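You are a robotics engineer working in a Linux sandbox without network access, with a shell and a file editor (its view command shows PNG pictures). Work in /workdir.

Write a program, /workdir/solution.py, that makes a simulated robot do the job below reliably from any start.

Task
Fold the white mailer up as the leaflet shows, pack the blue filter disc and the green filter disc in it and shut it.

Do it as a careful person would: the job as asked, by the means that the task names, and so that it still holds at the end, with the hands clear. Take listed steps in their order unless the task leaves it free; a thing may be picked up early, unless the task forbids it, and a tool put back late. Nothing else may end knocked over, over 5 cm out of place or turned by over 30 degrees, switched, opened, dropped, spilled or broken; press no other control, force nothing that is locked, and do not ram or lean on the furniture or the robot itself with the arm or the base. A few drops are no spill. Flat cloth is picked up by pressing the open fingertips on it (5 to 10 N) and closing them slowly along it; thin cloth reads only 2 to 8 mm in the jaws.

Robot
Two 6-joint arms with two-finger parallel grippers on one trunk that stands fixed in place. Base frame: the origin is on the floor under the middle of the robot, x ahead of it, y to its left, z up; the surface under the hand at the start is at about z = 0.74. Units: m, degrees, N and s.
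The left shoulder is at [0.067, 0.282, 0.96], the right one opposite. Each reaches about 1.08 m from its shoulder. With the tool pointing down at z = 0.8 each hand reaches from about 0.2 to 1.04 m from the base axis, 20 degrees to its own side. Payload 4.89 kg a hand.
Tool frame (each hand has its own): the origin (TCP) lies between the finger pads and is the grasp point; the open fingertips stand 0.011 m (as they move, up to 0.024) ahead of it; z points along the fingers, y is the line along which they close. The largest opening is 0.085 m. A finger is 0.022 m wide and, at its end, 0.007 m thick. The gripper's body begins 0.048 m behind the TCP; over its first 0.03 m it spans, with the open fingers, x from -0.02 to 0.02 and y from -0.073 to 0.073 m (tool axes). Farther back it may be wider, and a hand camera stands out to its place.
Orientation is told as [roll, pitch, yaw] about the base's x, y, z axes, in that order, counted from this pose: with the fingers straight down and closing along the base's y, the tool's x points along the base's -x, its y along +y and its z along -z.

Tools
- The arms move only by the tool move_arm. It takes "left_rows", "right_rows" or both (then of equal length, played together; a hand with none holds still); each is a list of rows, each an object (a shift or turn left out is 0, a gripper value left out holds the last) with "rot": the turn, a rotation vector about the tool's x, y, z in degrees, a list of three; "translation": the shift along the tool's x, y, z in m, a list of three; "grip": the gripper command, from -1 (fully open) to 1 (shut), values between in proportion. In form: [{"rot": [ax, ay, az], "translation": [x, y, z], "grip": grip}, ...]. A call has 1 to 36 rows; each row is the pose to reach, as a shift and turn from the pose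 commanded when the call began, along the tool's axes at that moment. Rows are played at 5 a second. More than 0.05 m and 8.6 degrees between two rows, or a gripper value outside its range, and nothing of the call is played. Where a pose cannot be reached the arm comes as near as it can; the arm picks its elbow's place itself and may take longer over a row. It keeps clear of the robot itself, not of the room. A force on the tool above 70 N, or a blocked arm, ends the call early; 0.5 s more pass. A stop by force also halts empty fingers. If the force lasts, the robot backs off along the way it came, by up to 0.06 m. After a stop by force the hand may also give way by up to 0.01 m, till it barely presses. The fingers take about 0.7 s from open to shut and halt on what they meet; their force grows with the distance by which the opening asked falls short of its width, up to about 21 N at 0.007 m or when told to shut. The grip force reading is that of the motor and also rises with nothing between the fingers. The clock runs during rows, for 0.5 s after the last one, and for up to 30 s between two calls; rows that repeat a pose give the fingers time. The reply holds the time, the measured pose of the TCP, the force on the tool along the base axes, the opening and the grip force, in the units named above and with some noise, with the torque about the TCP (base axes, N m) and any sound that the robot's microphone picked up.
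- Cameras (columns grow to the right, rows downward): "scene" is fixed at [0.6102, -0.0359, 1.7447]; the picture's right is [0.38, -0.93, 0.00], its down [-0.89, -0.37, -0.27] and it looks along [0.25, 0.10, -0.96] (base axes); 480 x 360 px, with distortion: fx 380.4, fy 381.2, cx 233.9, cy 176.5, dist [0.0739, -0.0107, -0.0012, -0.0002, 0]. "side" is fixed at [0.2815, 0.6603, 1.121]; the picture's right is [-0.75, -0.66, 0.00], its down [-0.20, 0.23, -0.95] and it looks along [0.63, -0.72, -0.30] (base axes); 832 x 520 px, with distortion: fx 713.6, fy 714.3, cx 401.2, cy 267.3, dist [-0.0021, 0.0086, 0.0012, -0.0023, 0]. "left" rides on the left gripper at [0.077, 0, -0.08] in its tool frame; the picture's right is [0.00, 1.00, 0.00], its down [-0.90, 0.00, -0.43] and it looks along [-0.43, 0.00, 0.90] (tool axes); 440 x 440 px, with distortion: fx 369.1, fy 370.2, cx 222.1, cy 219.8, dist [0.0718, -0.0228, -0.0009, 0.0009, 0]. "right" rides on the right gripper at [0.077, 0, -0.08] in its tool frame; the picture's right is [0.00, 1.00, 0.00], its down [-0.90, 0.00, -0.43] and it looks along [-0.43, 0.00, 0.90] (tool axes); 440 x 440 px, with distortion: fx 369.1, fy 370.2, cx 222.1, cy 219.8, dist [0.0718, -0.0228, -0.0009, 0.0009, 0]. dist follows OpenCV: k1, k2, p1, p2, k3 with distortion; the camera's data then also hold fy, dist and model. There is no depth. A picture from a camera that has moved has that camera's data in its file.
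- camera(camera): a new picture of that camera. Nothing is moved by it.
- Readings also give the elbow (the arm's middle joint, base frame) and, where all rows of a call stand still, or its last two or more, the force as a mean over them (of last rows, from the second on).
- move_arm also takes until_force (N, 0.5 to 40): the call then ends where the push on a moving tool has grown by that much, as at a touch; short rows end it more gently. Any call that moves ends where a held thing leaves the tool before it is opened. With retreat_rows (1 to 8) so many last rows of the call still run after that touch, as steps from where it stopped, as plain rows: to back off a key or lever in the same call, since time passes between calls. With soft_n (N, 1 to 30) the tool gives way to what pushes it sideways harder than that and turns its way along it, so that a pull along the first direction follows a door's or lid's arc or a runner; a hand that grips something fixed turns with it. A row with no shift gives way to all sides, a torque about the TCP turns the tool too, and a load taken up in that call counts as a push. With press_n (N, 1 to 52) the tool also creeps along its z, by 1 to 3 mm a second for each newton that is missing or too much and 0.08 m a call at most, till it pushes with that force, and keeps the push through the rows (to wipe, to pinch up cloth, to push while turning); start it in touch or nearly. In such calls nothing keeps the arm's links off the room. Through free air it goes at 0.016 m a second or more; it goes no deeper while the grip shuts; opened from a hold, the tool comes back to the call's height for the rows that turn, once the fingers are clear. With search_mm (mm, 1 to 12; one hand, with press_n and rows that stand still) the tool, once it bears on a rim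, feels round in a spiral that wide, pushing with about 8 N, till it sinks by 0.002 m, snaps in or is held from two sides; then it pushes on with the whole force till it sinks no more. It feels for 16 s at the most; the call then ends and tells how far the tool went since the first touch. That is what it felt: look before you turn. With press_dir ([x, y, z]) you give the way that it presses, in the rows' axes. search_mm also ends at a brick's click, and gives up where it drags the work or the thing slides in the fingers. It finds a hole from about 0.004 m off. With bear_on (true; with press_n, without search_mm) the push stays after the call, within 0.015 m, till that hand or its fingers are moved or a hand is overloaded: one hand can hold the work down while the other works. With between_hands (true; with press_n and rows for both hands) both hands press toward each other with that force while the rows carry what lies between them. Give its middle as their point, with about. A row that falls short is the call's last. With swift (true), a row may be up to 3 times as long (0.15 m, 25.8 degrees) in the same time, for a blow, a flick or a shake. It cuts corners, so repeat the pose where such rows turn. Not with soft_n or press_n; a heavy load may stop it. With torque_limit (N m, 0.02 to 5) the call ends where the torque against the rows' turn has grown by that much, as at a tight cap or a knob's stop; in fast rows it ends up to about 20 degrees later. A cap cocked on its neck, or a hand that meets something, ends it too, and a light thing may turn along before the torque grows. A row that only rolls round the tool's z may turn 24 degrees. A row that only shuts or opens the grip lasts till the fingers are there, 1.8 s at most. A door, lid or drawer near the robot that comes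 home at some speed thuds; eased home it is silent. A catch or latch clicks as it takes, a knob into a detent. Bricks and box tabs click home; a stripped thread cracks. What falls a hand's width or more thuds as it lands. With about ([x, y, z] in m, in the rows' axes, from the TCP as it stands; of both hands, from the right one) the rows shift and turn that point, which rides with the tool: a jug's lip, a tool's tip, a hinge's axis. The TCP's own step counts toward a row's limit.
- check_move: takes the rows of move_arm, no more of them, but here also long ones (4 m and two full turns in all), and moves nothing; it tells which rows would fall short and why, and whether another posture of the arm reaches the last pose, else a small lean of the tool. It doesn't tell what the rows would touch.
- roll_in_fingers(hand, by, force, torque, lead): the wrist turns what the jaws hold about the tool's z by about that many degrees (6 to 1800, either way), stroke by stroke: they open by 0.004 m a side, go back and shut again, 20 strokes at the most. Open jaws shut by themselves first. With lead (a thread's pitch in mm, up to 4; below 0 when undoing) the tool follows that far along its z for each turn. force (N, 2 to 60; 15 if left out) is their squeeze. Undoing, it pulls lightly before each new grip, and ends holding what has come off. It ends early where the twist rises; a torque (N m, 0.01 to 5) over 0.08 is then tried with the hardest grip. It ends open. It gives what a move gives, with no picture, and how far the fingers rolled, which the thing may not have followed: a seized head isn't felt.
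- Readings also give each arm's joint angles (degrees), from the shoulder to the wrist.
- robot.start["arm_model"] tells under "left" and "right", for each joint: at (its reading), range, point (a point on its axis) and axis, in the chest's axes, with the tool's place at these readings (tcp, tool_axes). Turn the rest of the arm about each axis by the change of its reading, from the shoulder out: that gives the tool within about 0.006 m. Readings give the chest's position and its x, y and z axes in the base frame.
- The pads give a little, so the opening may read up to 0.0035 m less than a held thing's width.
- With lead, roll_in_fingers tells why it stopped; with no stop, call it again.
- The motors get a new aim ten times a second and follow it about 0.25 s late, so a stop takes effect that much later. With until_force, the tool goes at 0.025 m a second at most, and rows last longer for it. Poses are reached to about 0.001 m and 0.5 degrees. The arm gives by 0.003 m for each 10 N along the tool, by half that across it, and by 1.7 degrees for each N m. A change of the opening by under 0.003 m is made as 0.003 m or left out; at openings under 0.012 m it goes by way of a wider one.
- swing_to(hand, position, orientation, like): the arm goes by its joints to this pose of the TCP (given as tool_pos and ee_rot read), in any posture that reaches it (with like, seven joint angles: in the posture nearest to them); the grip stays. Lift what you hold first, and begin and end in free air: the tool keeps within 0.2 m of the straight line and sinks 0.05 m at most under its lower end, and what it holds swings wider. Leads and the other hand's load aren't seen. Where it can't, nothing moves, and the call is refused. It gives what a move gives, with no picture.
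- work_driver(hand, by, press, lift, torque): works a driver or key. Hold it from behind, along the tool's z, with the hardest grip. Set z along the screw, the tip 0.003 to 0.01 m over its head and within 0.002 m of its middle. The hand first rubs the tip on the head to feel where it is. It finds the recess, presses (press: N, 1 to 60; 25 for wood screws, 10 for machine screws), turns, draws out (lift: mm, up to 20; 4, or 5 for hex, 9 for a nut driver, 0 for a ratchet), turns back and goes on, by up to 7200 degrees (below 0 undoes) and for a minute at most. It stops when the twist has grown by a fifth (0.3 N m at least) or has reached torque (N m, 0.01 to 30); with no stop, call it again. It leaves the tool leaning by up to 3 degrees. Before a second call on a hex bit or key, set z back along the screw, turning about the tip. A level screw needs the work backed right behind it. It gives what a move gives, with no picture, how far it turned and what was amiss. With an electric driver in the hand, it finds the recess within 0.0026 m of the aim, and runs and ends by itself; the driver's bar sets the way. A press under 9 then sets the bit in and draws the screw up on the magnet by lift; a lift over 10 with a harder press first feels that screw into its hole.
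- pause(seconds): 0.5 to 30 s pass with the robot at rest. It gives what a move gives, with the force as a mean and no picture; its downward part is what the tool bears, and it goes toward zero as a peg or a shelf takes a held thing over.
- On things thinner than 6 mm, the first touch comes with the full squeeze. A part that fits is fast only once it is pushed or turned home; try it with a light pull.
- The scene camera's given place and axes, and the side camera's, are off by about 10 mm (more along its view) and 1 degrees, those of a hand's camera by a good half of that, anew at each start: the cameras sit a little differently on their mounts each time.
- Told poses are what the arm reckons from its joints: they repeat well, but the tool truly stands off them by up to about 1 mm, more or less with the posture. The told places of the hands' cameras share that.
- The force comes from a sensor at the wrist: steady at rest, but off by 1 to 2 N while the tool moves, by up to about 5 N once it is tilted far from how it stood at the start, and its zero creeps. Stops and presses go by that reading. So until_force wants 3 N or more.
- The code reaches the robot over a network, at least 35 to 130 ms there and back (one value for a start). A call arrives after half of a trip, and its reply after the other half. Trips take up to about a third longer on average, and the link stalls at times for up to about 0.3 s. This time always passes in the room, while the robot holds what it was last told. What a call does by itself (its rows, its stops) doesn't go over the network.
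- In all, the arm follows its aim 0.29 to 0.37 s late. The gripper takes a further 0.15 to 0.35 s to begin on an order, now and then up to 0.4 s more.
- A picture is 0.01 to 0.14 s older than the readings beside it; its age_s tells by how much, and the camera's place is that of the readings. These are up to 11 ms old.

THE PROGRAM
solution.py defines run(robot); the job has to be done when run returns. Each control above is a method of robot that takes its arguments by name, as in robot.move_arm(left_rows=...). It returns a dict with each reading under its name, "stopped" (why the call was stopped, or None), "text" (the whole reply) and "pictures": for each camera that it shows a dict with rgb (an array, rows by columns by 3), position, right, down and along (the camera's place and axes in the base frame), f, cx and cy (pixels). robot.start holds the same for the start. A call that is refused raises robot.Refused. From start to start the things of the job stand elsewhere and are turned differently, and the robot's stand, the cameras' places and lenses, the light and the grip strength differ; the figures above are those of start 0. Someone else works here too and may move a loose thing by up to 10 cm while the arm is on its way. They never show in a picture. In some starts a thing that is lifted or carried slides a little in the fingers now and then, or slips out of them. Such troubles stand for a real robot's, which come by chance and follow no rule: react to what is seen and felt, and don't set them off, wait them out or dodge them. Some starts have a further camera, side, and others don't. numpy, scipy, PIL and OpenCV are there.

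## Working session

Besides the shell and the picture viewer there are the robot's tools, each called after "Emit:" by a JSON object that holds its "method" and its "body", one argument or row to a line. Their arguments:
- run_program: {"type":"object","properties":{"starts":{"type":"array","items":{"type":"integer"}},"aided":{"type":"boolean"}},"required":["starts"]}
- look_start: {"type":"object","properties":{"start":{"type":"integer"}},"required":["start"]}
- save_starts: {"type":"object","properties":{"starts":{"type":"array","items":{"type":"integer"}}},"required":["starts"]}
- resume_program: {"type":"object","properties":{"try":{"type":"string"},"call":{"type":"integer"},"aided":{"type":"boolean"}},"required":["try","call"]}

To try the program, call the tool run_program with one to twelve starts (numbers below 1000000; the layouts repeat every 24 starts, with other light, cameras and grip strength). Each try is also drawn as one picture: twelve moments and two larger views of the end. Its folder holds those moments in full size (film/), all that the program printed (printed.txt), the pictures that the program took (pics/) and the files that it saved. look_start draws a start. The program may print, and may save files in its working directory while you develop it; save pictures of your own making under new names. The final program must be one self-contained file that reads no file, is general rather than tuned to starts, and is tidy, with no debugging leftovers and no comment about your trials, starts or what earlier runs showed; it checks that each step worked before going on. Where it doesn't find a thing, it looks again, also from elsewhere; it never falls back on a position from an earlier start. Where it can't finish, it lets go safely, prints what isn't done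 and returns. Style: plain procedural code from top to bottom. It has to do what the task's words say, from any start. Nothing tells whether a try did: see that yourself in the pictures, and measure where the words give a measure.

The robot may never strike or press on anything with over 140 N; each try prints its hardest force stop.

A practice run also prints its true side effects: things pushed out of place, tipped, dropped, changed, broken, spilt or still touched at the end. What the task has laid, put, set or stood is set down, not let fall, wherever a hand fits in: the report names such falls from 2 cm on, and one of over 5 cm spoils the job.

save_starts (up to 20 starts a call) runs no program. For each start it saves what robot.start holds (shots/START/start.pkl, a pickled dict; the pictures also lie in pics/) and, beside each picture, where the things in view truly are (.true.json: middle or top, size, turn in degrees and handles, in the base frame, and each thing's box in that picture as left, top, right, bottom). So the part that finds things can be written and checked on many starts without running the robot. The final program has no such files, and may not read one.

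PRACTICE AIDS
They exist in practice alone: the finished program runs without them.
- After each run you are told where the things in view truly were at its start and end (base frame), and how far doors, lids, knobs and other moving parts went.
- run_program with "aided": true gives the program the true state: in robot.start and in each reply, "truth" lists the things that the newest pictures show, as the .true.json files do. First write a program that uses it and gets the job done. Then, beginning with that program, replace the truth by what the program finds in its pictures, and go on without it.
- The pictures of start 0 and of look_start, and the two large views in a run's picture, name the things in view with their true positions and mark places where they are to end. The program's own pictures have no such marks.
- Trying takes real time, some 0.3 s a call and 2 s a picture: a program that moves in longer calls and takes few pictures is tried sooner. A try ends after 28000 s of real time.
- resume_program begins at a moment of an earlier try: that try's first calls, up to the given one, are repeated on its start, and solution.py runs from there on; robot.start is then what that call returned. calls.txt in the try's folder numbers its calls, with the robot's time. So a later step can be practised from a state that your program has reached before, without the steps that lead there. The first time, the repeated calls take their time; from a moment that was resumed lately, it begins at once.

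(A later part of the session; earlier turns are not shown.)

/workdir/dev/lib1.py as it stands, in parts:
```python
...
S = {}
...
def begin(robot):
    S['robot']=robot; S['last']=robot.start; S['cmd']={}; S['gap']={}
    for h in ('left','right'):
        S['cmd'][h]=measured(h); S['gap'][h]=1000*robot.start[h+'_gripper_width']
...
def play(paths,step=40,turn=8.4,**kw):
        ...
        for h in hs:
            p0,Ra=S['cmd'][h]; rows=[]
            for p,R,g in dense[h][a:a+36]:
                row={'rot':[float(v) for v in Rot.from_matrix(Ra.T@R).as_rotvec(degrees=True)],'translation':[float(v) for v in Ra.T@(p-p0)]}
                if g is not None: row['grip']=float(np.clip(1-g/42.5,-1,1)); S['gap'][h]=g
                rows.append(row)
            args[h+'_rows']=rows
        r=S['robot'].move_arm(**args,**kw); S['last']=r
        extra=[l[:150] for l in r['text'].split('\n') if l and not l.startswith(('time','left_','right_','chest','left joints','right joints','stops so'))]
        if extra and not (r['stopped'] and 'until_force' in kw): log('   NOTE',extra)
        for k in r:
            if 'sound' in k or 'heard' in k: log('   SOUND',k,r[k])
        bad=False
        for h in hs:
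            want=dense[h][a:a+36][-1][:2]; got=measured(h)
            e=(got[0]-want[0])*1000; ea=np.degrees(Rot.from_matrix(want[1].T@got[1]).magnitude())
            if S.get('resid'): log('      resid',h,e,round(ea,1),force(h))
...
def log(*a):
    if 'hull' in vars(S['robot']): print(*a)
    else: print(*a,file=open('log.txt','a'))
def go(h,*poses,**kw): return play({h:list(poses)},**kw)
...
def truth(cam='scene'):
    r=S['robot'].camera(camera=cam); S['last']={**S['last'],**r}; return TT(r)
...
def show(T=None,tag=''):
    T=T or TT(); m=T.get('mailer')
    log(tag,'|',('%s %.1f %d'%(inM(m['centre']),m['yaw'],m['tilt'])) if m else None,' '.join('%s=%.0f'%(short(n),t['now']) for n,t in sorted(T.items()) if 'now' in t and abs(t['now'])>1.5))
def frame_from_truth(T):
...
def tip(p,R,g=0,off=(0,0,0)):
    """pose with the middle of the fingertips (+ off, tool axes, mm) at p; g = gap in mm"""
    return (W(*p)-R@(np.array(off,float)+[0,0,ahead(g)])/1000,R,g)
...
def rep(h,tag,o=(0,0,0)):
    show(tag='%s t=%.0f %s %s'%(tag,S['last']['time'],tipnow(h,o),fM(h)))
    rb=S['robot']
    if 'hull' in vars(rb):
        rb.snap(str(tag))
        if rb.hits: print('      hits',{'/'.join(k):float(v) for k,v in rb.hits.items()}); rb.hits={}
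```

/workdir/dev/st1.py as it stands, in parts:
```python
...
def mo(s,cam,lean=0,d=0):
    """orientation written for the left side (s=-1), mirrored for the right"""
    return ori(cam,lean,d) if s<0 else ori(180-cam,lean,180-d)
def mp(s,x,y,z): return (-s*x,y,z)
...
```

```bash
cd /workdir; grep -v 'joints allow' runs/021_start4/log.txt | cut -c1-190 | awk 'NR>5' | sed 's/  */ /g' | awk '/^160/{c++; if(c%2==1 && c<13) next} {print}' | head -130
```

```text
 [-2.2 2.3 2.8] [ 2.2 -0.8 -0.1]
at [649.3 70. -89.8]
STEP 0 17.6
seesaw t=22 [ 25. -79.9 -12.9] [0.3 0.1 1.1] | [-0. -4.3 12. ] -90.0 22 
under t=24 [-44.8 238.2 41.8] [-0.8 4.8 -0.2] | [-0. -4.3 11. ] -90.0 22 
let t=26 [ 25.5 -82. 13.8] [0.3 0.1 0. ] | [-0. -3.3 8. ] -90.0 14 
hold t=31 [24.9 -3.3 2.5] [ 5.3 -4.6 30. ] | [-0. -3.3 1. ] -90.0 0 BW=12 L=9
80 t=34 [-45.4 65. 188.3] [-0.3 5.9 0.5] | [-0. -3.3 1. ] -90.0 0 BW=82 L=10 TF=3
off t=36 [-130.1 199.1 109.8] [-0.5 4.2 -0.4] | [-0. -3.3 1. ] -90.0 0 BW=36
under t=41 [ -51.5 -108. -29.2] [-0.8 1.4 -0.5] | [-0. -3.3 1. ] -90.0 0 BW=36
90 t=44 [-50.2 -64.6 48.2] [-0.7 0.3 -1.8] | [-0. -2.3 1. ] -91.0 0 BW=36 FW=88
off t=46 [-110.1 -109.7 129.3] [-0.8 2.7 -0.7] | [-0. -2.3 1. ] -91.0 0 BW=36 FW=42
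at [646.8 70. -90.8]
STEP 1 47.1
hold t=54 [165.1 4.8 5.2] [ 2.6 -9.5 34.3] | [-0. 0.2 2. ] -91.0 0 BW=36 FW=42
under t=58 [-44.1 229.1 60.1] [-0.8 4.7 0. ] | [-0. 0.2 2. ] -91.0 0 BW=36 FW=42
130 t=61 [-45.9 -58.8 152. ] [0. 5.7 0.6] | [-0. 0.2 2. ] -91.0 0 FW=42 L=7
slid t=64 [-29.1 31. 52.6] [-0.1 2.3 2.7] | [-0. 0.2 2. ] -91.0 0 BW=122 FW=42
160 t=66 [-30. 20.6 41.6] [0.4 2.2 5.6] | [-0. 0.2 1. ] -91.0 0 BW=137 FW=42 LBE=-2 RBE=-2
160 t=68 [-30.1 16.4 33.4] [ 2.4 5.4 28.3] | [-0. 0.2 1. ] -91.0 0 BW=146 FW=42 LBE=-17 RBE=-17
160 t=71 [-30. 10. 18.9] [ 0.5 -6.6 50.9] | [-0. 0.2 1. ] -91.0 0 BW=163 FW=42 LBE=-62 RBE=-62
off t=74 [-168.5 106.9 90.4] [ 0.4 1.4 -0.2] | [-0. 0.2 2. ] -91.0 0 BW=88 LBE=-31 RBE=-34
at [646.9 69.9 -90.7]
STEP 2 73.8
under t=78 [ 44.1 -106.3 16.8] [-1.6 2.3 -0.2] | [-0.1 0.1 2. ] -91.0 0 BW=88 FW=39 RBE=-34
120 t=81 [ 45.3 -32.6 51.8] [-1.3 -0.1 0.1] | [-0.1 1.1 2. ] -91.0 0 BW=88 FW=115 RBE=-34
160 t=83 [ 45.4 -21.9 40.4] [-1.6 1.3 2.2] | [-0.1 1.1 1. ] -91.0 0 BW=88 FW=129 RBE=-34
160 t=85 [ 45. -18.1 32.3] [-2.5 -3.5 10.2] | [-0.1 1.1 1. ] -91.0 0 BW=88 FW=139 LFE=-4 RBE=-34 RFE=-4
160 t=88 [ 45.1 -14.4 27.6] [-7.2 -8.7 49.4] | [-0.1 2.1 1. ] -91.0 0 BW=88 FW=148 LBE=-31 LFE=-23 RBE=-34 RFE=-23
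160 t=89 [ 45.1 -11.3 22. ] [-8.9 -6.8 64. ] | [-0.1 2.1 1. ] -91.0 0 BW=88 FW=160 LBE=-31 LFE=-49 RBE=-34 RFE=-49
 SHORT left [ 6.2 0.5 -24.4] 2.8
off t=92 [ -60.6 -114.7 74.8] [-1.4 2.6 -0.3] | [-0.1 2.1 2. ] -91.0 0 BW=88 FW=87 LFE=-32 RBE=-34 RFE=-32
at [648.7 70. -91.1]
STEP 3 96.1
hold t=102 [21.4 1.5 6.5] [ 2.3 -9.5 34.7] | [0. 0.3 1. ] -91.0 0 BW=86 FW=83 LBE=-31 LFE=-32 RBE=-34 RFE=-32
behind t=106 [-100.7 104. 15.1] [0. 3.6 0.2] | [0. 0.3 1. ] -91.0 0 BW=86 FW=82 LBE=-31 RBE=-34 RFE=-32
30 t=108 [-99.6 35.1 10.7] [-0.7 4.8 -0.3] | [0. 0.3 1. ] -91.0 0 BW=88 FW=82 LBE=61 LFE=-32 RBE=-34 RFE=-32
100 t=109 [-70.1 18.6 10.9] [-1.7 3.7 0.8] | [0. 0.3 1. ] -91.0 0 BW=88 FW=82 LBE=120 LFE=-32 RBE=-34 RFE=-32
160 t=111 [-48.2 33.6 11.5] [-0.1 2.2 0.2] | [0. 0.3 1. ] -91.0 0 BW=79 FW=82 LBE=166 LFE=-32 RBE=-34 RFE=-32
off t=115 [-149.5 10.3 89.8] [ 0.5 3.6 -0.3] | [0. 1.3 1. ] -91.0 0 BW=79 FW=82 LBE=90 RBE=-34 RFE=-32
behind t=117 [-100.2 -104.3 14.4] [-0.2 3.7 0.3] | [0. 1.3 1. ] -91.0 0 BW=79 FW=82 LBE=90 LFE=-32 RBE=-34 RFE=-32
30 t=120 [-99.3 -34.6 10.9] [-1.1 2.3 0.5] | [0. 1.3 1. ] -91.0 0 BW=79 FW=82 LBE=90 LFE=62 RBE=-34 RFE=-32
100 t=121 [-70.2 -18.8 11.4] [-1.8 3.5 0.1] | [0. 1.3 1. ] -91.0 0 BW=79 FW=82 LBE=90 LFE=122 RBE=-34 RFE=-32
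160 t=123 [-48.5 -34.1 10.8] [-0.1 4.7 0.1] | [0. 1.3 1. ] -91.0 0 BW=79 FW=78 LBE=90 LFE=171 RBE=-34 RFE=-32
off t=127 [-151.1 -10.7 89.1] [-0.1 3.7 -0.1] | [0. 1.3 1. ] -91.0 0 BW=79 FW=78 LBE=90 LFE=93 RBE=-34 RFE=-32
at [649.7 70.3 -91. ]
STEP 4 130.3
hold t=138 [-21.6 1.8 6.7] [-0.7 -7.5 36.1] | [0.3 0.3 1. ] -91.0 0 BW=79 FW=78 LBE=90 LFE=93 RBE=-34 RFE=-32
behind t=143 [100.7 104.7 14.1] [ 1.7 -0.3 -0.1] | [0.3 0.3 1. ] -91.0 0 BW=79 FW=78 LBE=90 LFE=93 RBE=-34
30 t=145 [99. 34.7 10.4] [2.9 1.3 0.6] | [0.3 0.3 1. ] -91.0 0 BW=88 FW=78 LBE=90 LFE=93 RBE=63 RFE=-32
100 t=147 [69.7 19.3 10.9] [ 3.9 -0. -0.1] | [0.3 0.3 1. ] -91.0 0 BW=88 FW=78 LBE=90 LFE=93 RBE=122 RFE=-32
160 t=149 [48.8 33.4 11.3] [ 2.1 -1.1 0.4] | [0.3 1.3 1. ] -91.0 0 BW=78 FW=78 LBE=90 LFE=93 RBE=165 RFE=-32
off t=153 [149.8 9.6 89.3] [ 1.6 0. -0.5] | [0.3 1.3 1. ] -91.0 0 BW=78 FW=78 LBE=90 LFE=93 RBE=90
behind t=155 [ 99.2 -104.1 14.5] [ 2.7 -0.2 -0.5] | [0.3 1.3 1. ] -91.0 0 BW=78 FW=78 LBE=90 LFE=93 RBE=90 RFE=-32
30 t=157 [ 99.9 -35.2 11. ] [ 3.8 -1.6 -1.3] | [0.3 1.3 1. ] -91.0 0 BW=78 FW=83 LBE=90 LFE=93 RBE=90 RFE=59
100 t=159 [ 70.4 -18.6 11.3] [ 4. 1. -0.3] | [0.3 1.3 1. ] -91.0 0 BW=78 FW=82 LBE=90 LFE=93 RBE=90 RFE=121
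160 t=161 [ 48.8 -33.7 11.1] [ 2.3 2.1 -0.9] | [0.3 1.3 1. ] -91.0 0 BW=78 FW=80 LBE=90 LFE=93 RBE=90 RFE=170
off t=164 [149.5 -10.5 89.6] [ 2.2 0.2 -0.9] | [0.3 1.3 1. ] -91.0 0 BW=78 FW=80 LBE=90 LFE=93 RBE=90 RFE=93
at [651.4 70. -91.1]
STEP 5 164.4
under t=168 [195.3 -37.2 -23.9] [-0.8 -1. -0.7] | [ 0. -0.4 1. ] -91.0 0 BW=78 FW=80 LBE=90 LFE=93 RBE=90 RFE=93
up t=170 [191.7 -25.3 22.5] [ 0.3 -3.3 -2.5] | [-0. 0.6 1. ] -91.0 0 BW=78 FW=80 LBE=90 LFE=93 RBE=90 RFE=93 RIW=6 ROW=21 RWT=6
90 t=172 [ 91.9 -23.9 108.5] [ 1.5 0.2 -1. ] | [-0. 0.6 1. ] -91.0 0 BW=78 FW=80 LBE=90 LFE=93 RBE=90 RFE=93 RIW=5 ROW=89 RWT=5
45 t=174 [ 55.5 -14. 105.1] [ 2.4 -0.4 0. ] | [-0. 0.6 1. ] -91.0 0 BW=78 FW=80 LBE=90 LFE=93 RBE=106 RFE=108 RIW=13 ROW=93 RWT=28
90 t=176 [59.7 -8.1 71.6] [-1. 0.5 1.5] | [-0. 0.6 1. ] -91.0 0 BW=78 FW=80 LBE=90 LFE=93 RBE=94 RFE=93 RIW=14 ROW=89 RWT=78
120 t=177 [70.1 -5.2 55.1] [-1.3 -1.8 1.5] | [-0. 0.6 1. ] -91.0 0 BW=79 FW=80 LBE=90 LFE=93 RBE=90 RFE=91 RIW=35 ROW=87 RWT=78
140 t=178 [71.6 0.2 28. ] [-0.7 -0.6 1.8] | [-0. 0.6 1. ] -91.0 0 BW=79 FW=80 LBE=90 LFE=93 RBE=89 RFE=89 RIW=65 ROW=88 RWT=74
hem t=180 [73.1 0.2 25.7] [-2.5 -0.6 0.3] | [-0. 0.6 1. ] -91.0 0 BW=79 FW=80 LBE=90 LFE=93 RBE=89 RFE=89 RIW=74 ROW=88 RWT=74
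hem t=182 [78. -0.2 24.9] [-1.7 -0.6 -1.1] | [-0. 0.6 1. ] -91.0 0 BW=79 FW=80 LBE=90 LFE=93 RBE=89 RFE=89 RIW=87 ROW=89 RWT=72
hem t=183 [78.5 0.2 23.9] [-2.2 -0.3 0.7] | [-0. 0.6 1. ] -91.0 0 BW=79 FW=80 LBE=90 LFE=93 RBE=89 RFE=89 RIW=97 ROW=89 RWT=70
hem t=184 [80.1 -0.1 23.4] [-4.4 0.1 -1.9] | [-0. 0.6 1. ] -91.0 0 BW=79 FW=80 LBE=90 LFE=93 RBE=90 RFE=89 RIW=106 ROW=90 RWT=69
hem t=186 [80. -0.2 23.5] [-5.5 -0.1 -0.5] | [-0. 0.6 1. ] -91.0 0 BW=80 FW=80 LBE=90 LFE=93 RBE=90 RFE=90 RIW=113 ROW=90 RWT=67
off t=189 [ 80.3 -20.3 99.7] [-0.7 -0.2 -0.2] | [-0. 0.6 1. ] -91.0 0 BW=80 FW=80 LBE=90 LFE=93 RBE=86 RFE=87 RIW=61 ROW=50 RWT=41
at [651.7 70.3 -91. ]
STEP 6 196.3
hold t=204 [18.6 2.1 13.6] [-10.3 -7.2 33.7] | [0.3 1.3 1. ] -91.0 0 BW=81 FW=81 LBE=90 LFE=93 RBE=109 RFE=108 RIW=87 ROW=55 RWT=31
under t=209 [-195.2 -45.5 -24.2] [-1.9 3. 0. ] | [1.3 2.3 1. ] -91.0 0 BW=82 FW=83 LFE=93 RBE=114 RFE=113 RIW=88 ROW=56 RWT=31
up t=211 [-192.4 -25.6 21.4] [-2.7 1.4 -1.3] | [3.2 7.4 2. ] -94.0 0 BW=83 FW=83 LFE=93 LIW=5 LOW=14 LWT=6 RBE=117 RFE=116 RIW=88 ROW=57 RWT=31
90 t=213 [-91.4 -24.2 110.3] [-3.2 2.7 0.1] | [10.1 10.5 1. ] -97.0 0 BW=83 FW=77 LBE=90 LFE=93 LIW=5 LOW=82 LWT=6 RBE=90 RFE=94 RIW=61 ROW=50 RWT=31
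45 t=215 [-56.6 -17.9 102.9] [ -7.1 -10.4 -0.2] | [11. 18.5 1. ] -103.0 0 BW=82 FW=77 LBE=112 LFE=102 LIW=13 LOW=93 LWT=21 RBE=90 RFE=93 RIW=60 ROW=49 RWT=32
90 t=217 [-59.4 -3.6 73.1] [-0.7 0.5 1.8] | [11. 18.5 1. ] -103.0 0 BW=82 FW=77 LBE=91 LFE=92 LIW=13 LOW=86 LWT=81 RBE=90 RFE=93 RIW=60 ROW=49 RWT=32
120 t=218 [-69.8 -4.8 54.9] [0.7 1.7 2.8] | [11. 18.5 1. ] -103.0 0 BW=82 FW=77 LBE=90 LFE=96 LIW=46 LOW=88 LWT=69 RBE=90 RFE=93 RIW=60 ROW=49 RWT=32
140 t=219 [-71.6 -0.4 28. ] [ 0.6 -0.3 2. ] | [11. 18.5 1. ] -103.0 0 BW=82 FW=78 LBE=90 LFE=91 LIW=72 LOW=89 LWT=71 RBE=90 RFE=93 RIW=60 ROW=49 RWT=32
hem t=221 [-73.4 0.1 25.9] [2. 0.5 0.3] | [11. 18.5 1. ] -103.0 0 BW=82 FW=78 LBE=90 LFE=89 LIW=81 LOW=88 LWT=70 RBE=90 RFE=93 RIW=60 ROW=49 RWT=32
hem t=222 [-76.8 1. 24.6] [2.8 0.9 0.5] | [11. 18.5 1. ] -103.0 0 BW=82 FW=78 LBE=89 LFE=89 LIW=97 LOW=89 LWT=67 RBE=90 RFE=93 RIW=60 ROW=49 RWT=32
hem t=224 [-78.3 -0.1 24.2] [5.9 2.1 0. ] | [11. 18.5 1. ] -103.0 0 BW=82 FW=78 LBE=89 LFE=90 LIW=109 LOW=90 LWT=65 RBE=90 RFE=93 RIW=60 ROW=49 RWT=32
hem t=226 [-78. -0.1 24.3] [ 9.9 2.1 -0.2] | [10. 18.5 1. ] -103.0 0 BW=82 FW=78 LBE=90 LFE=90 LIW=118 LOW=90 LWT=62 RBE=90 RFE=93 RIW=60 ROW=49 RWT=32
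 NOTE ['stopped in row 1 (right hand): the force on the tool passed its limit at 70 N (the readings are from after the stop); the commanded pose is now the me']
hem t=227 [-77.9 -0.6 24.4] [-1.6 -0.5 0.4] | [ 6.9 20.4 2. ] -101.0 0 BW=82 FW=79 LBE=90 LFE=90 LIW=119 LOW=90 LWT=61 RBE=90 RFE=93 RIW=60 ROW=48 RWT=32
off t=230 [-80.6 -19.3 100. ] [-0.2 0.5 -0.2] | [ 0.9 21.3 1. ] -102.0 0 BW=82 FW=79 LFE=87 LIW=65 LOW=50 LWT=40 RBE=90 RFE=93 RIW=60 ROW=45 RWT=32
at [ 672.6 69. -102.2]
end | [-0.1 0.4 1. ] -102.0 0 BW=82 FW=79 LFE=87 LIW=65 LOW=50 LWT=40 RBE=90 RFE=93 RIW=60 ROW=45 RWT=32
```

```bash
cd /workdir; awk '$2>170 && $2<190' runs/021_start4/calls.txt; cd dev; cat > r5.py <<'E'
def run(robot):
    begin(robot); T=truth(); frame_from_truth(T); S['edge']=.6206; h=Rr; s=1; S['gap'][h]=8
    R=mo(s,-90,15,-90); show(T,'start')
    for z in (22,20,18,16,13,10):
        r=go(h,tip(mp(s,-80,0,z),R,8)); rep(h,'down %d'%z); log(r['right_gripper_width'],r['right_grasp_force'])
    go(h,*[tip(mp(s,-80,0,12),R,40)]*3); rep(h,'open'); go(h,tip(mp(s,-80,-20,100),R,40),step=15); rep(h,'off')
    print(open('log.txt').read()[-2400:])
E
cat lib1.py st1.py r5.py > ../solution.py; sed -i "s/if l and not l.startswith(('time','left_','right_','chest','left joints','right joints','stops so'))/if l and not l.startswith(('time','left_','right_','chest','left joints','right joints','stops so'))/" lib1.py
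```

```text
87 170.1 s move_arm
88 172.4 s move_arm
89 174.1 s move_arm
90 175.7 s move_arm
91 176.9 s move_arm
92 178.4 s move_arm
93 179.9 s move_arm
94 181.5 s move_arm
95 183.0 s move_arm
96 184.5 s move_arm
97 186.1 s move_arm
98 187.4 s move_arm
99 189.1 s move_arm
```

Emit:
{"method": "resume_program", "body": {
  "try": "021_start4",
  "call": 97,
  "aided": true
}}

```text
start 4: the program ran to its end; ended at 195 s after 9 calls; force stops 0; side effects: return box is still touched; picture: runs/022_start4/film.png
truly, at the start (base frame, m): white mailer middle [0.731, 0.006, 0.741], turned -87.0 degrees; blue filter disc middle [0.762, 0.321, 0.749], turned 98.0 degrees; white mailer inside top [0.735, 0.006, 0.743], turned -87.0 degrees; green filter disc middle [0.957, -0.314, 0.749], turned -62.0 degrees; white mailer left inner wall middle [0.722, 0.19, 0.741], turned to -0.0 degrees (shut 90.0, open 0.0); white mailer left wall top middle [0.724, 0.156, 0.741], turned to -0.0 degrees (shut 90.0, open 0.0); white mailer left front ear middle [0.645, 0.105, 0.741], turned to -0.0 degrees (shut 90.0, open 0.0); white mailer left outer wall middle [0.726, 0.121, 0.741], turned to -0.0 degrees (shut 90.0, open 0.0); white mailer left back ear middle [0.808, 0.113, 0.741], turned to 0.0 degrees (shut 90.0, open 0.0); white mailer right inner wall middle [0.74, -0.177, 0.741], turned to -0.0 degrees (shut 90.0, open 0.0); white mailer right wall top middle [0.739, -0.143, 0.741], turned to -0.0 degrees (shut 90.0, open 0.0); white mailer front wall middle [0.649, 0.002, 0.741], turned to 0.0 degrees (shut 90.0, open 0.0); white mailer right front ear middle [0.655, -0.1, 0.741], turned to -0.0 degrees (shut 90.0, open 0.0); white mailer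 right outer wall middle [0.737, -0.109, 0.741], turned to -0.0 degrees (shut 90.0, open 0.0); white mailer left lid wing middle [0.891, 0.109, 0.741], turned to 0.0 degrees (shut 90.0, open 0.0); white mailer back wall middle [0.814, 0.01, 0.741], turned to -0.0 degrees (shut 90.0, open 0.0)
truly, at the end (base frame, m): white mailer middle [0.652, 0.07, 0.741], turned -91.0 degrees; blue filter disc middle [0.762, 0.321, 0.749], turned 98.0 degrees; white mailer inside top [0.656, 0.07, 0.743], turned -91.0 degrees; green filter disc middle [0.957, -0.314, 0.749], turned -62.0 degrees; white mailer left front ear middle [0.62, 0.149, 0.775], turned to 93.2 degrees (shut 90.0, open 0.0); white mailer left back ear middle [0.688, 0.149, 0.775], turned to 90.4 degrees (shut 90.0, open 0.0); white mailer right inner wall middle [0.65, -0.025, 0.808], turned to 67.7 degrees (shut 90.0, open 0.0); white mailer front wall middle [0.595, 0.071, 0.772], turned to 80.2 degrees (shut 90.0, open 0.0); white mailer back wall middle [0.709, 0.069, 0.773], turned to 80.2 degrees (shut 90.0, open 0.0); white mailer right wall top middle [0.65, -0.053, 0.794], turned to 41.1 degrees (shut 90.0, open 0.0); white mailer right front ear middle [0.616, -0.011, 0.775], turned to 86.4 degrees (shut 90.0, open 0.0); white mailer left outer wall middle [0.655, 0.185, 0.741], turned to 0.1 degrees (shut 90.0, open 0.0); white mailer right lid wing middle [0.721, -0.026, 0.853], turned to 0.0 degrees (shut 90.0, open 0.0); white mailer right outer wall middle [0.65, -0.033, 0.766], turned to 50.3 degrees (shut 90.0, open 0.0); white mailer right back ear middle [0.685, -0.012, 0.775], turned to 86.1 degrees (shut 90.0, open 0.0); white mailer lid middle [0.723, 0.069, 0.853], turned to 0.5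 degrees (shut 90.0, open 0.0)
truly, parts that move: white mailer left inner wall turns from 90 (shut) to 0 (open) degrees: -0 at the start, -0 to -0 on the way, -0 at the end; white mailer left wall top turns from 90 (shut) to 0 (open) degrees: -0 at the start, -0 to -0 on the way, -0 at the end; white mailer left front ear turns from 90 (shut) to 0 (open) degrees: -0 at the start, -49 to 170.9 on the way, 93.2 at the end; white mailer left outer wall turns from 90 (shut) to 0 (open) degrees: -0 at the start, -0 to 0.6 on the way, 0.1 at the end; white mailer left back ear turns from 90 (shut) to 0 (open) degrees: 0 at the start, -61.8 to 165.8 on the way, 90.4 at the end; white mailer right inner wall turns from 90 (shut) to 0 (open) degrees: -0 at the start, -0 to 115.5 on the way, 67.7 at the end; white mailer right wall top turns from 90 (shut) to 0 (open) degrees: -0 at the start, -1.1 to 78.1 on the way, 41.1 at the end; white mailer front wall turns from 90 (shut) to 0 (open) degrees: 0 at the start, -0.9 to 159.6 on the way, 80.2 at the end
start | [ 0.  -0.2  1. ] -91.0 0 BW=80 FW=80 LBE=90 LFE=93 RBE=90 RFE=90 RIW=114 ROW=90 RWT=66
down 22 t=187 [80.1 -0.7 23.9] [-2.4 -3.   0.6] | [ 0.  -0.2  1. ] -91.0 0 BW=80 FW=80 LBE=90 LFE=93 RBE=90 RFE=90 RIW=115 ROW=90 RWT=65
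0.0092 4.9
down 20 t=188 [80.   0.8 22.3] [-1.3 -5.1  6. ] | [ 0.  -0.2  1. ] -91.0 0 BW=80 FW=80 LBE=90 LFE=93 RBE=90 RFE=90 RIW=115 ROW=90 RWT=65
0.0092 5.6
down 18 t=189 [80.2  1.3 19.6] [-0.6 -0.8  8.1] | [ 0.  -0.2  1. ] -91.0 0 BW=80 FW=80 LBE=90 LFE=93 RBE=90 RFE=90 RIW=115 ROW=90 RWT=65
0.0092 6.4
down 16 t=190 [79.9  0.8 16.2] [-0.2  0.3  8.1] | [ 0.  -0.2  1. ] -91.0 0 BW=80 FW=80 LBE=90 LFE=93 RBE=90 RFE=90 RIW=115 ROW=90 RWT=64
0.0092 6.5
down 13 t=191 [80.   0.1 13.2] [-1.9  2.3  8.4] | [ 0.  -0.2  1. ] -91.0 0 BW=80 FW=80 LBE=90 LFE=93 RBE=90 RFE=90 RIW=115 ROW=90 RWT=65
0.0092 6.4
down 10 t=192 [80.1 -0.6 10. ] [-0.8  0.7  8.6] | [ 0.  -0.2  1. ] -91.0 0 BW=80 FW=80 LBE=90 LFE=93 RBE=90 RFE=90 RIW=116 ROW=90 RWT=64
0.0092 5.7
open t=193 [79.8 -1.6  6.8] [-1.4 -0.2  0.8] | [ 0.  -0.2  1. ] -91.0 0 BW=80 FW=80 LBE=90 LFE=93 RBE=89 RFE=89 RIW=104 ROW=89 RWT=62
off t=195 [ 80.7 -19.7 100.3] [-0.4 -0.6 -1.1] | [ 0.  -0.2  1. ] -91.0 0 BW=80 FW=80 LBE=90 LFE=93 RBE=86 RFE=86 RIW=68 ROW=50 RWT=41
```

```bash
cd /workdir/dev; cat > r5.py <<'E'
def run(robot):
    begin(robot); T=truth(); frame_from_truth(T); S['edge']=.6206; h=Rr; s=1; S['gap'][h]=8
    R=mo(s,-90,15,-90); show(T,'start')
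    r=go(h,*[tip(mp(s,-80,0,24),R,0)]*3); rep(h,'shut'); log(r['right_gripper_width'],r['right_grasp_force'])
    for z in (21,18,15,12,8,5):
        r=go(h,tip(mp(s,-80,0,z),R,0)); rep(h,'down %d'%z); log(r['right_gripper_width'],r['right_grasp_force'])
    go(h,*[tip(mp(s,-80,0,12),R,40)]*3); rep(h,'open'); go(h,tip(mp(s,-80,-20,100),R,40),step=15); rep(h,'off')
    print(open('log.txt').read()[-2400:])
E
cat lib1.py st1.py r5.py > ../solution.py
```

```text
(no output)
```

Emit:
{"method": "resume_program", "body": {
  "try": "021_start4",
  "call": 97,
  "aided": true
}}

```text
start 4: the program ran to its end; ended at 197 s after 10 calls; force stops 0; side effects: return box is still touched; picture: runs/023_start4/film.png
truly, at the start (base frame, m): white mailer middle [0.731, 0.006, 0.741], turned -87.0 degrees; blue filter disc middle [0.762, 0.321, 0.749], turned 98.0 degrees; white mailer inside top [0.735, 0.006, 0.743], turned -87.0 degrees; green filter disc middle [0.957, -0.314, 0.749], turned -62.0 degrees; white mailer left inner wall middle [0.722, 0.19, 0.741], turned to -0.0 degrees (shut 90.0, open 0.0); white mailer left wall top middle [0.724, 0.156, 0.741], turned to -0.0 degrees (shut 90.0, open 0.0); white mailer left front ear middle [0.645, 0.105, 0.741], turned to -0.0 degrees (shut 90.0, open 0.0); white mailer left outer wall middle [0.726, 0.121, 0.741], turned to -0.0 degrees (shut 90.0, open 0.0); white mailer left back ear middle [0.808, 0.113, 0.741], turned to 0.0 degrees (shut 90.0, open 0.0); white mailer right inner wall middle [0.74, -0.177, 0.741], turned to -0.0 degrees (shut 90.0, open 0.0); white mailer right wall top middle [0.739, -0.143, 0.741], turned to -0.0 degrees (shut 90.0, open 0.0); white mailer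 front wall middle [0.649, 0.002, 0.741], turned to 0.0 degrees (shut 90.0, open 0.0); white mailer right front ear middle [0.655, -0.1, 0.741], turned to -0.0 degrees (shut 90.0, open 0.0); white mailer right outer wall middle [0.737, -0.109, 0.741], turned to -0.0 degrees (shut 90.0, open 0.0); white mailer left lid wing middle [0.891, 0.109, 0.741], turned to 0.0 degrees (shut 90.0, open 0.0); white mailer back wall middle [0.814, 0.01, 0.741], turned to -0.0 degrees (shut 90.0, open 0.0)
truly, at the end (base frame, m): white mailer middle [0.653, 0.07, 0.741], turned -91.0 degrees; blue filter disc middle [0.762, 0.321, 0.749], turned 98.0 degrees; white mailer inside top [0.657, 0.07, 0.743], turned -91.0 degrees; green filter disc middle [0.957, -0.314, 0.749], turned -62.0 degrees; white mailer right inner wall middle [0.651, -0.025, 0.808], turned to 66.9 degrees (shut 90.0, open 0.0); white mailer left front ear middle [0.62, 0.149, 0.775], turned to 93.2 degrees (shut 90.0, open 0.0); white mailer left back ear middle [0.688, 0.149, 0.775], turned to 90.4 degrees (shut 90.0, open 0.0); white mailer front wall middle [0.596, 0.071, 0.772], turned to 80.8 degrees (shut 90.0, open 0.0); white mailer back wall middle [0.709, 0.069, 0.773], turned to 80.8 degrees (shut 90.0, open 0.0); white mailer right front ear middle [0.617, -0.011, 0.775], turned to 86.2 degrees (shut 90.0, open 0.0); white mailer right wall top middle [0.65, -0.053, 0.794], turned to 41.1 degrees (shut 90.0, open 0.0); white mailer left outer wall middle [0.655, 0.185, 0.741], turned to 0.1 degrees (shut 90.0, open 0.0); white mailer right outer wall middle [0.651, -0.033, 0.766], turned to 50.3 degrees (shut 90.0, open 0.0); white mailer right back ear middle [0.685, -0.012, 0.775], turned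 to 86.3 degrees (shut 90.0, open 0.0); white mailer right lid wing middle [0.72, -0.026, 0.853], turned to 0.0 degrees (shut 90.0, open 0.0); white mailer lid middle [0.722, 0.069, 0.853], turned to 0.4 degrees (shut 90.0, open 0.0)
truly, parts that move: white mailer left inner wall turns from 90 (shut) to 0 (open) degrees: -0 at the start, -0 to -0 on the way, -0 at the end; white mailer left wall top turns from 90 (shut) to 0 (open) degrees: -0 at the start, -0 to -0 on the way, -0 at the end; white mailer left front ear turns from 90 (shut) to 0 (open) degrees: -0 at the start, -0 to 93.2 on the way, 93.2 at the end; white mailer left outer wall turns from 90 (shut) to 0 (open) degrees: -0 at the start, -0 to 0.1 on the way, 0.1 at the end; white mailer left back ear turns from 90 (shut) to 0 (open) degrees: 0 at the start, 0 to 90.4 on the way, 90.4 at the end; white mailer right inner wall turns from 90 (shut) to 0 (open) degrees: -0 at the start, -0 to 114.6 on the way, 66.9 at the end; white mailer right wall top turns from 90 (shut) to 0 (open) degrees: -0 at the start, -0 to 70.7 on the way, 41.1 at the end; white mailer front wall turns from 90 (shut) to 0 (open) degrees: 0 at the start, 0 to 80.8 on the way, 80.8 at the end
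start | [ 0.  -0.2  1. ] -91.0 0 BW=80 FW=80 LBE=90 LFE=93 RBE=90 RFE=90 RIW=114 ROW=90 RWT=66
shut t=188 [80.1 -0.8 24.1] [-2.7 -2.1  0. ] | [ 0.  -0.2  1. ] -91.0 0 BW=80 FW=80 LBE=90 LFE=93 RBE=90 RFE=90 RIW=115 ROW=90 RWT=65
0.0092 32.8
down 21 t=188 [80.1 -0.5 24.1] [-0.9 -8.1  3.4] | [ 0.  -0.2  1. ] -91.0 0 BW=80 FW=80 LBE=90 LFE=93 RBE=90 RFE=90 RIW=115 ROW=90 RWT=65
0.0092 33.4
down 18 t=189 [80.1 -0.3 24.1] [  1.6 -11.5  16. ] | [ 0.  -0.2  1. ] -91.0 0 BW=80 FW=80 LBE=90 LFE=93 RBE=90 RFE=90 RIW=115 ROW=90 RWT=65
0.0092 32.5
down 15 t=190 [79.8 -0.1 24.1] [  4.7 -15.7  35.8] | [ 0.  -0.2  1. ] -91.0 0 BW=80 FW=80 LBE=90 LFE=93 RBE=90 RFE=90 RIW=114 ROW=90 RWT=65
0.0092 32.8
down 12 t=191 [79.9  2.6 16.3] [  6.5 -11.9  42.7] | [-0.   0.8  1. ] -91.0 0 BW=80 FW=80 LBE=90 LFE=93 RBE=90 RFE=90 RIW=114 ROW=90 RWT=66
0.0096 32.6
down 8 t=192 [80.   3.7  8.3] [ 4.  -3.4 41.5] | [-0.   0.8  1. ] -91.0 0 BW=80 FW=80 LBE=90 LFE=93 RBE=90 RFE=90 RIW=111 ROW=90 RWT=69
0.0096 32.6
down 5 t=193 [80.   3.4  7. ] [ 4.6  4.9 43.9] | [-0.   0.8  1. ] -91.0 0 BW=81 FW=81 LBE=90 LFE=93 RBE=90 RFE=90 RIW=110 ROW=90 RWT=71
0.0096 32.7
open t=194 [79.7 -1.1  1.8] [-0.5 11.1 22.3] | [-0.   0.8  1. ] -91.0 0 BW=81 FW=81 LBE=90 LFE=93 RBE=90 RFE=90 RIW=106 ROW=90 RWT=68
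off t=196 [ 80.5 -25.5  87.1] [ 0.  -0.7 -0.3] | [-0.   0.8  1. ] -91.0 0 BW=81 FW=81 LBE=90 LFE=93 RBE=86 RFE=86 RIW=67 ROW=50 RWT=41
```

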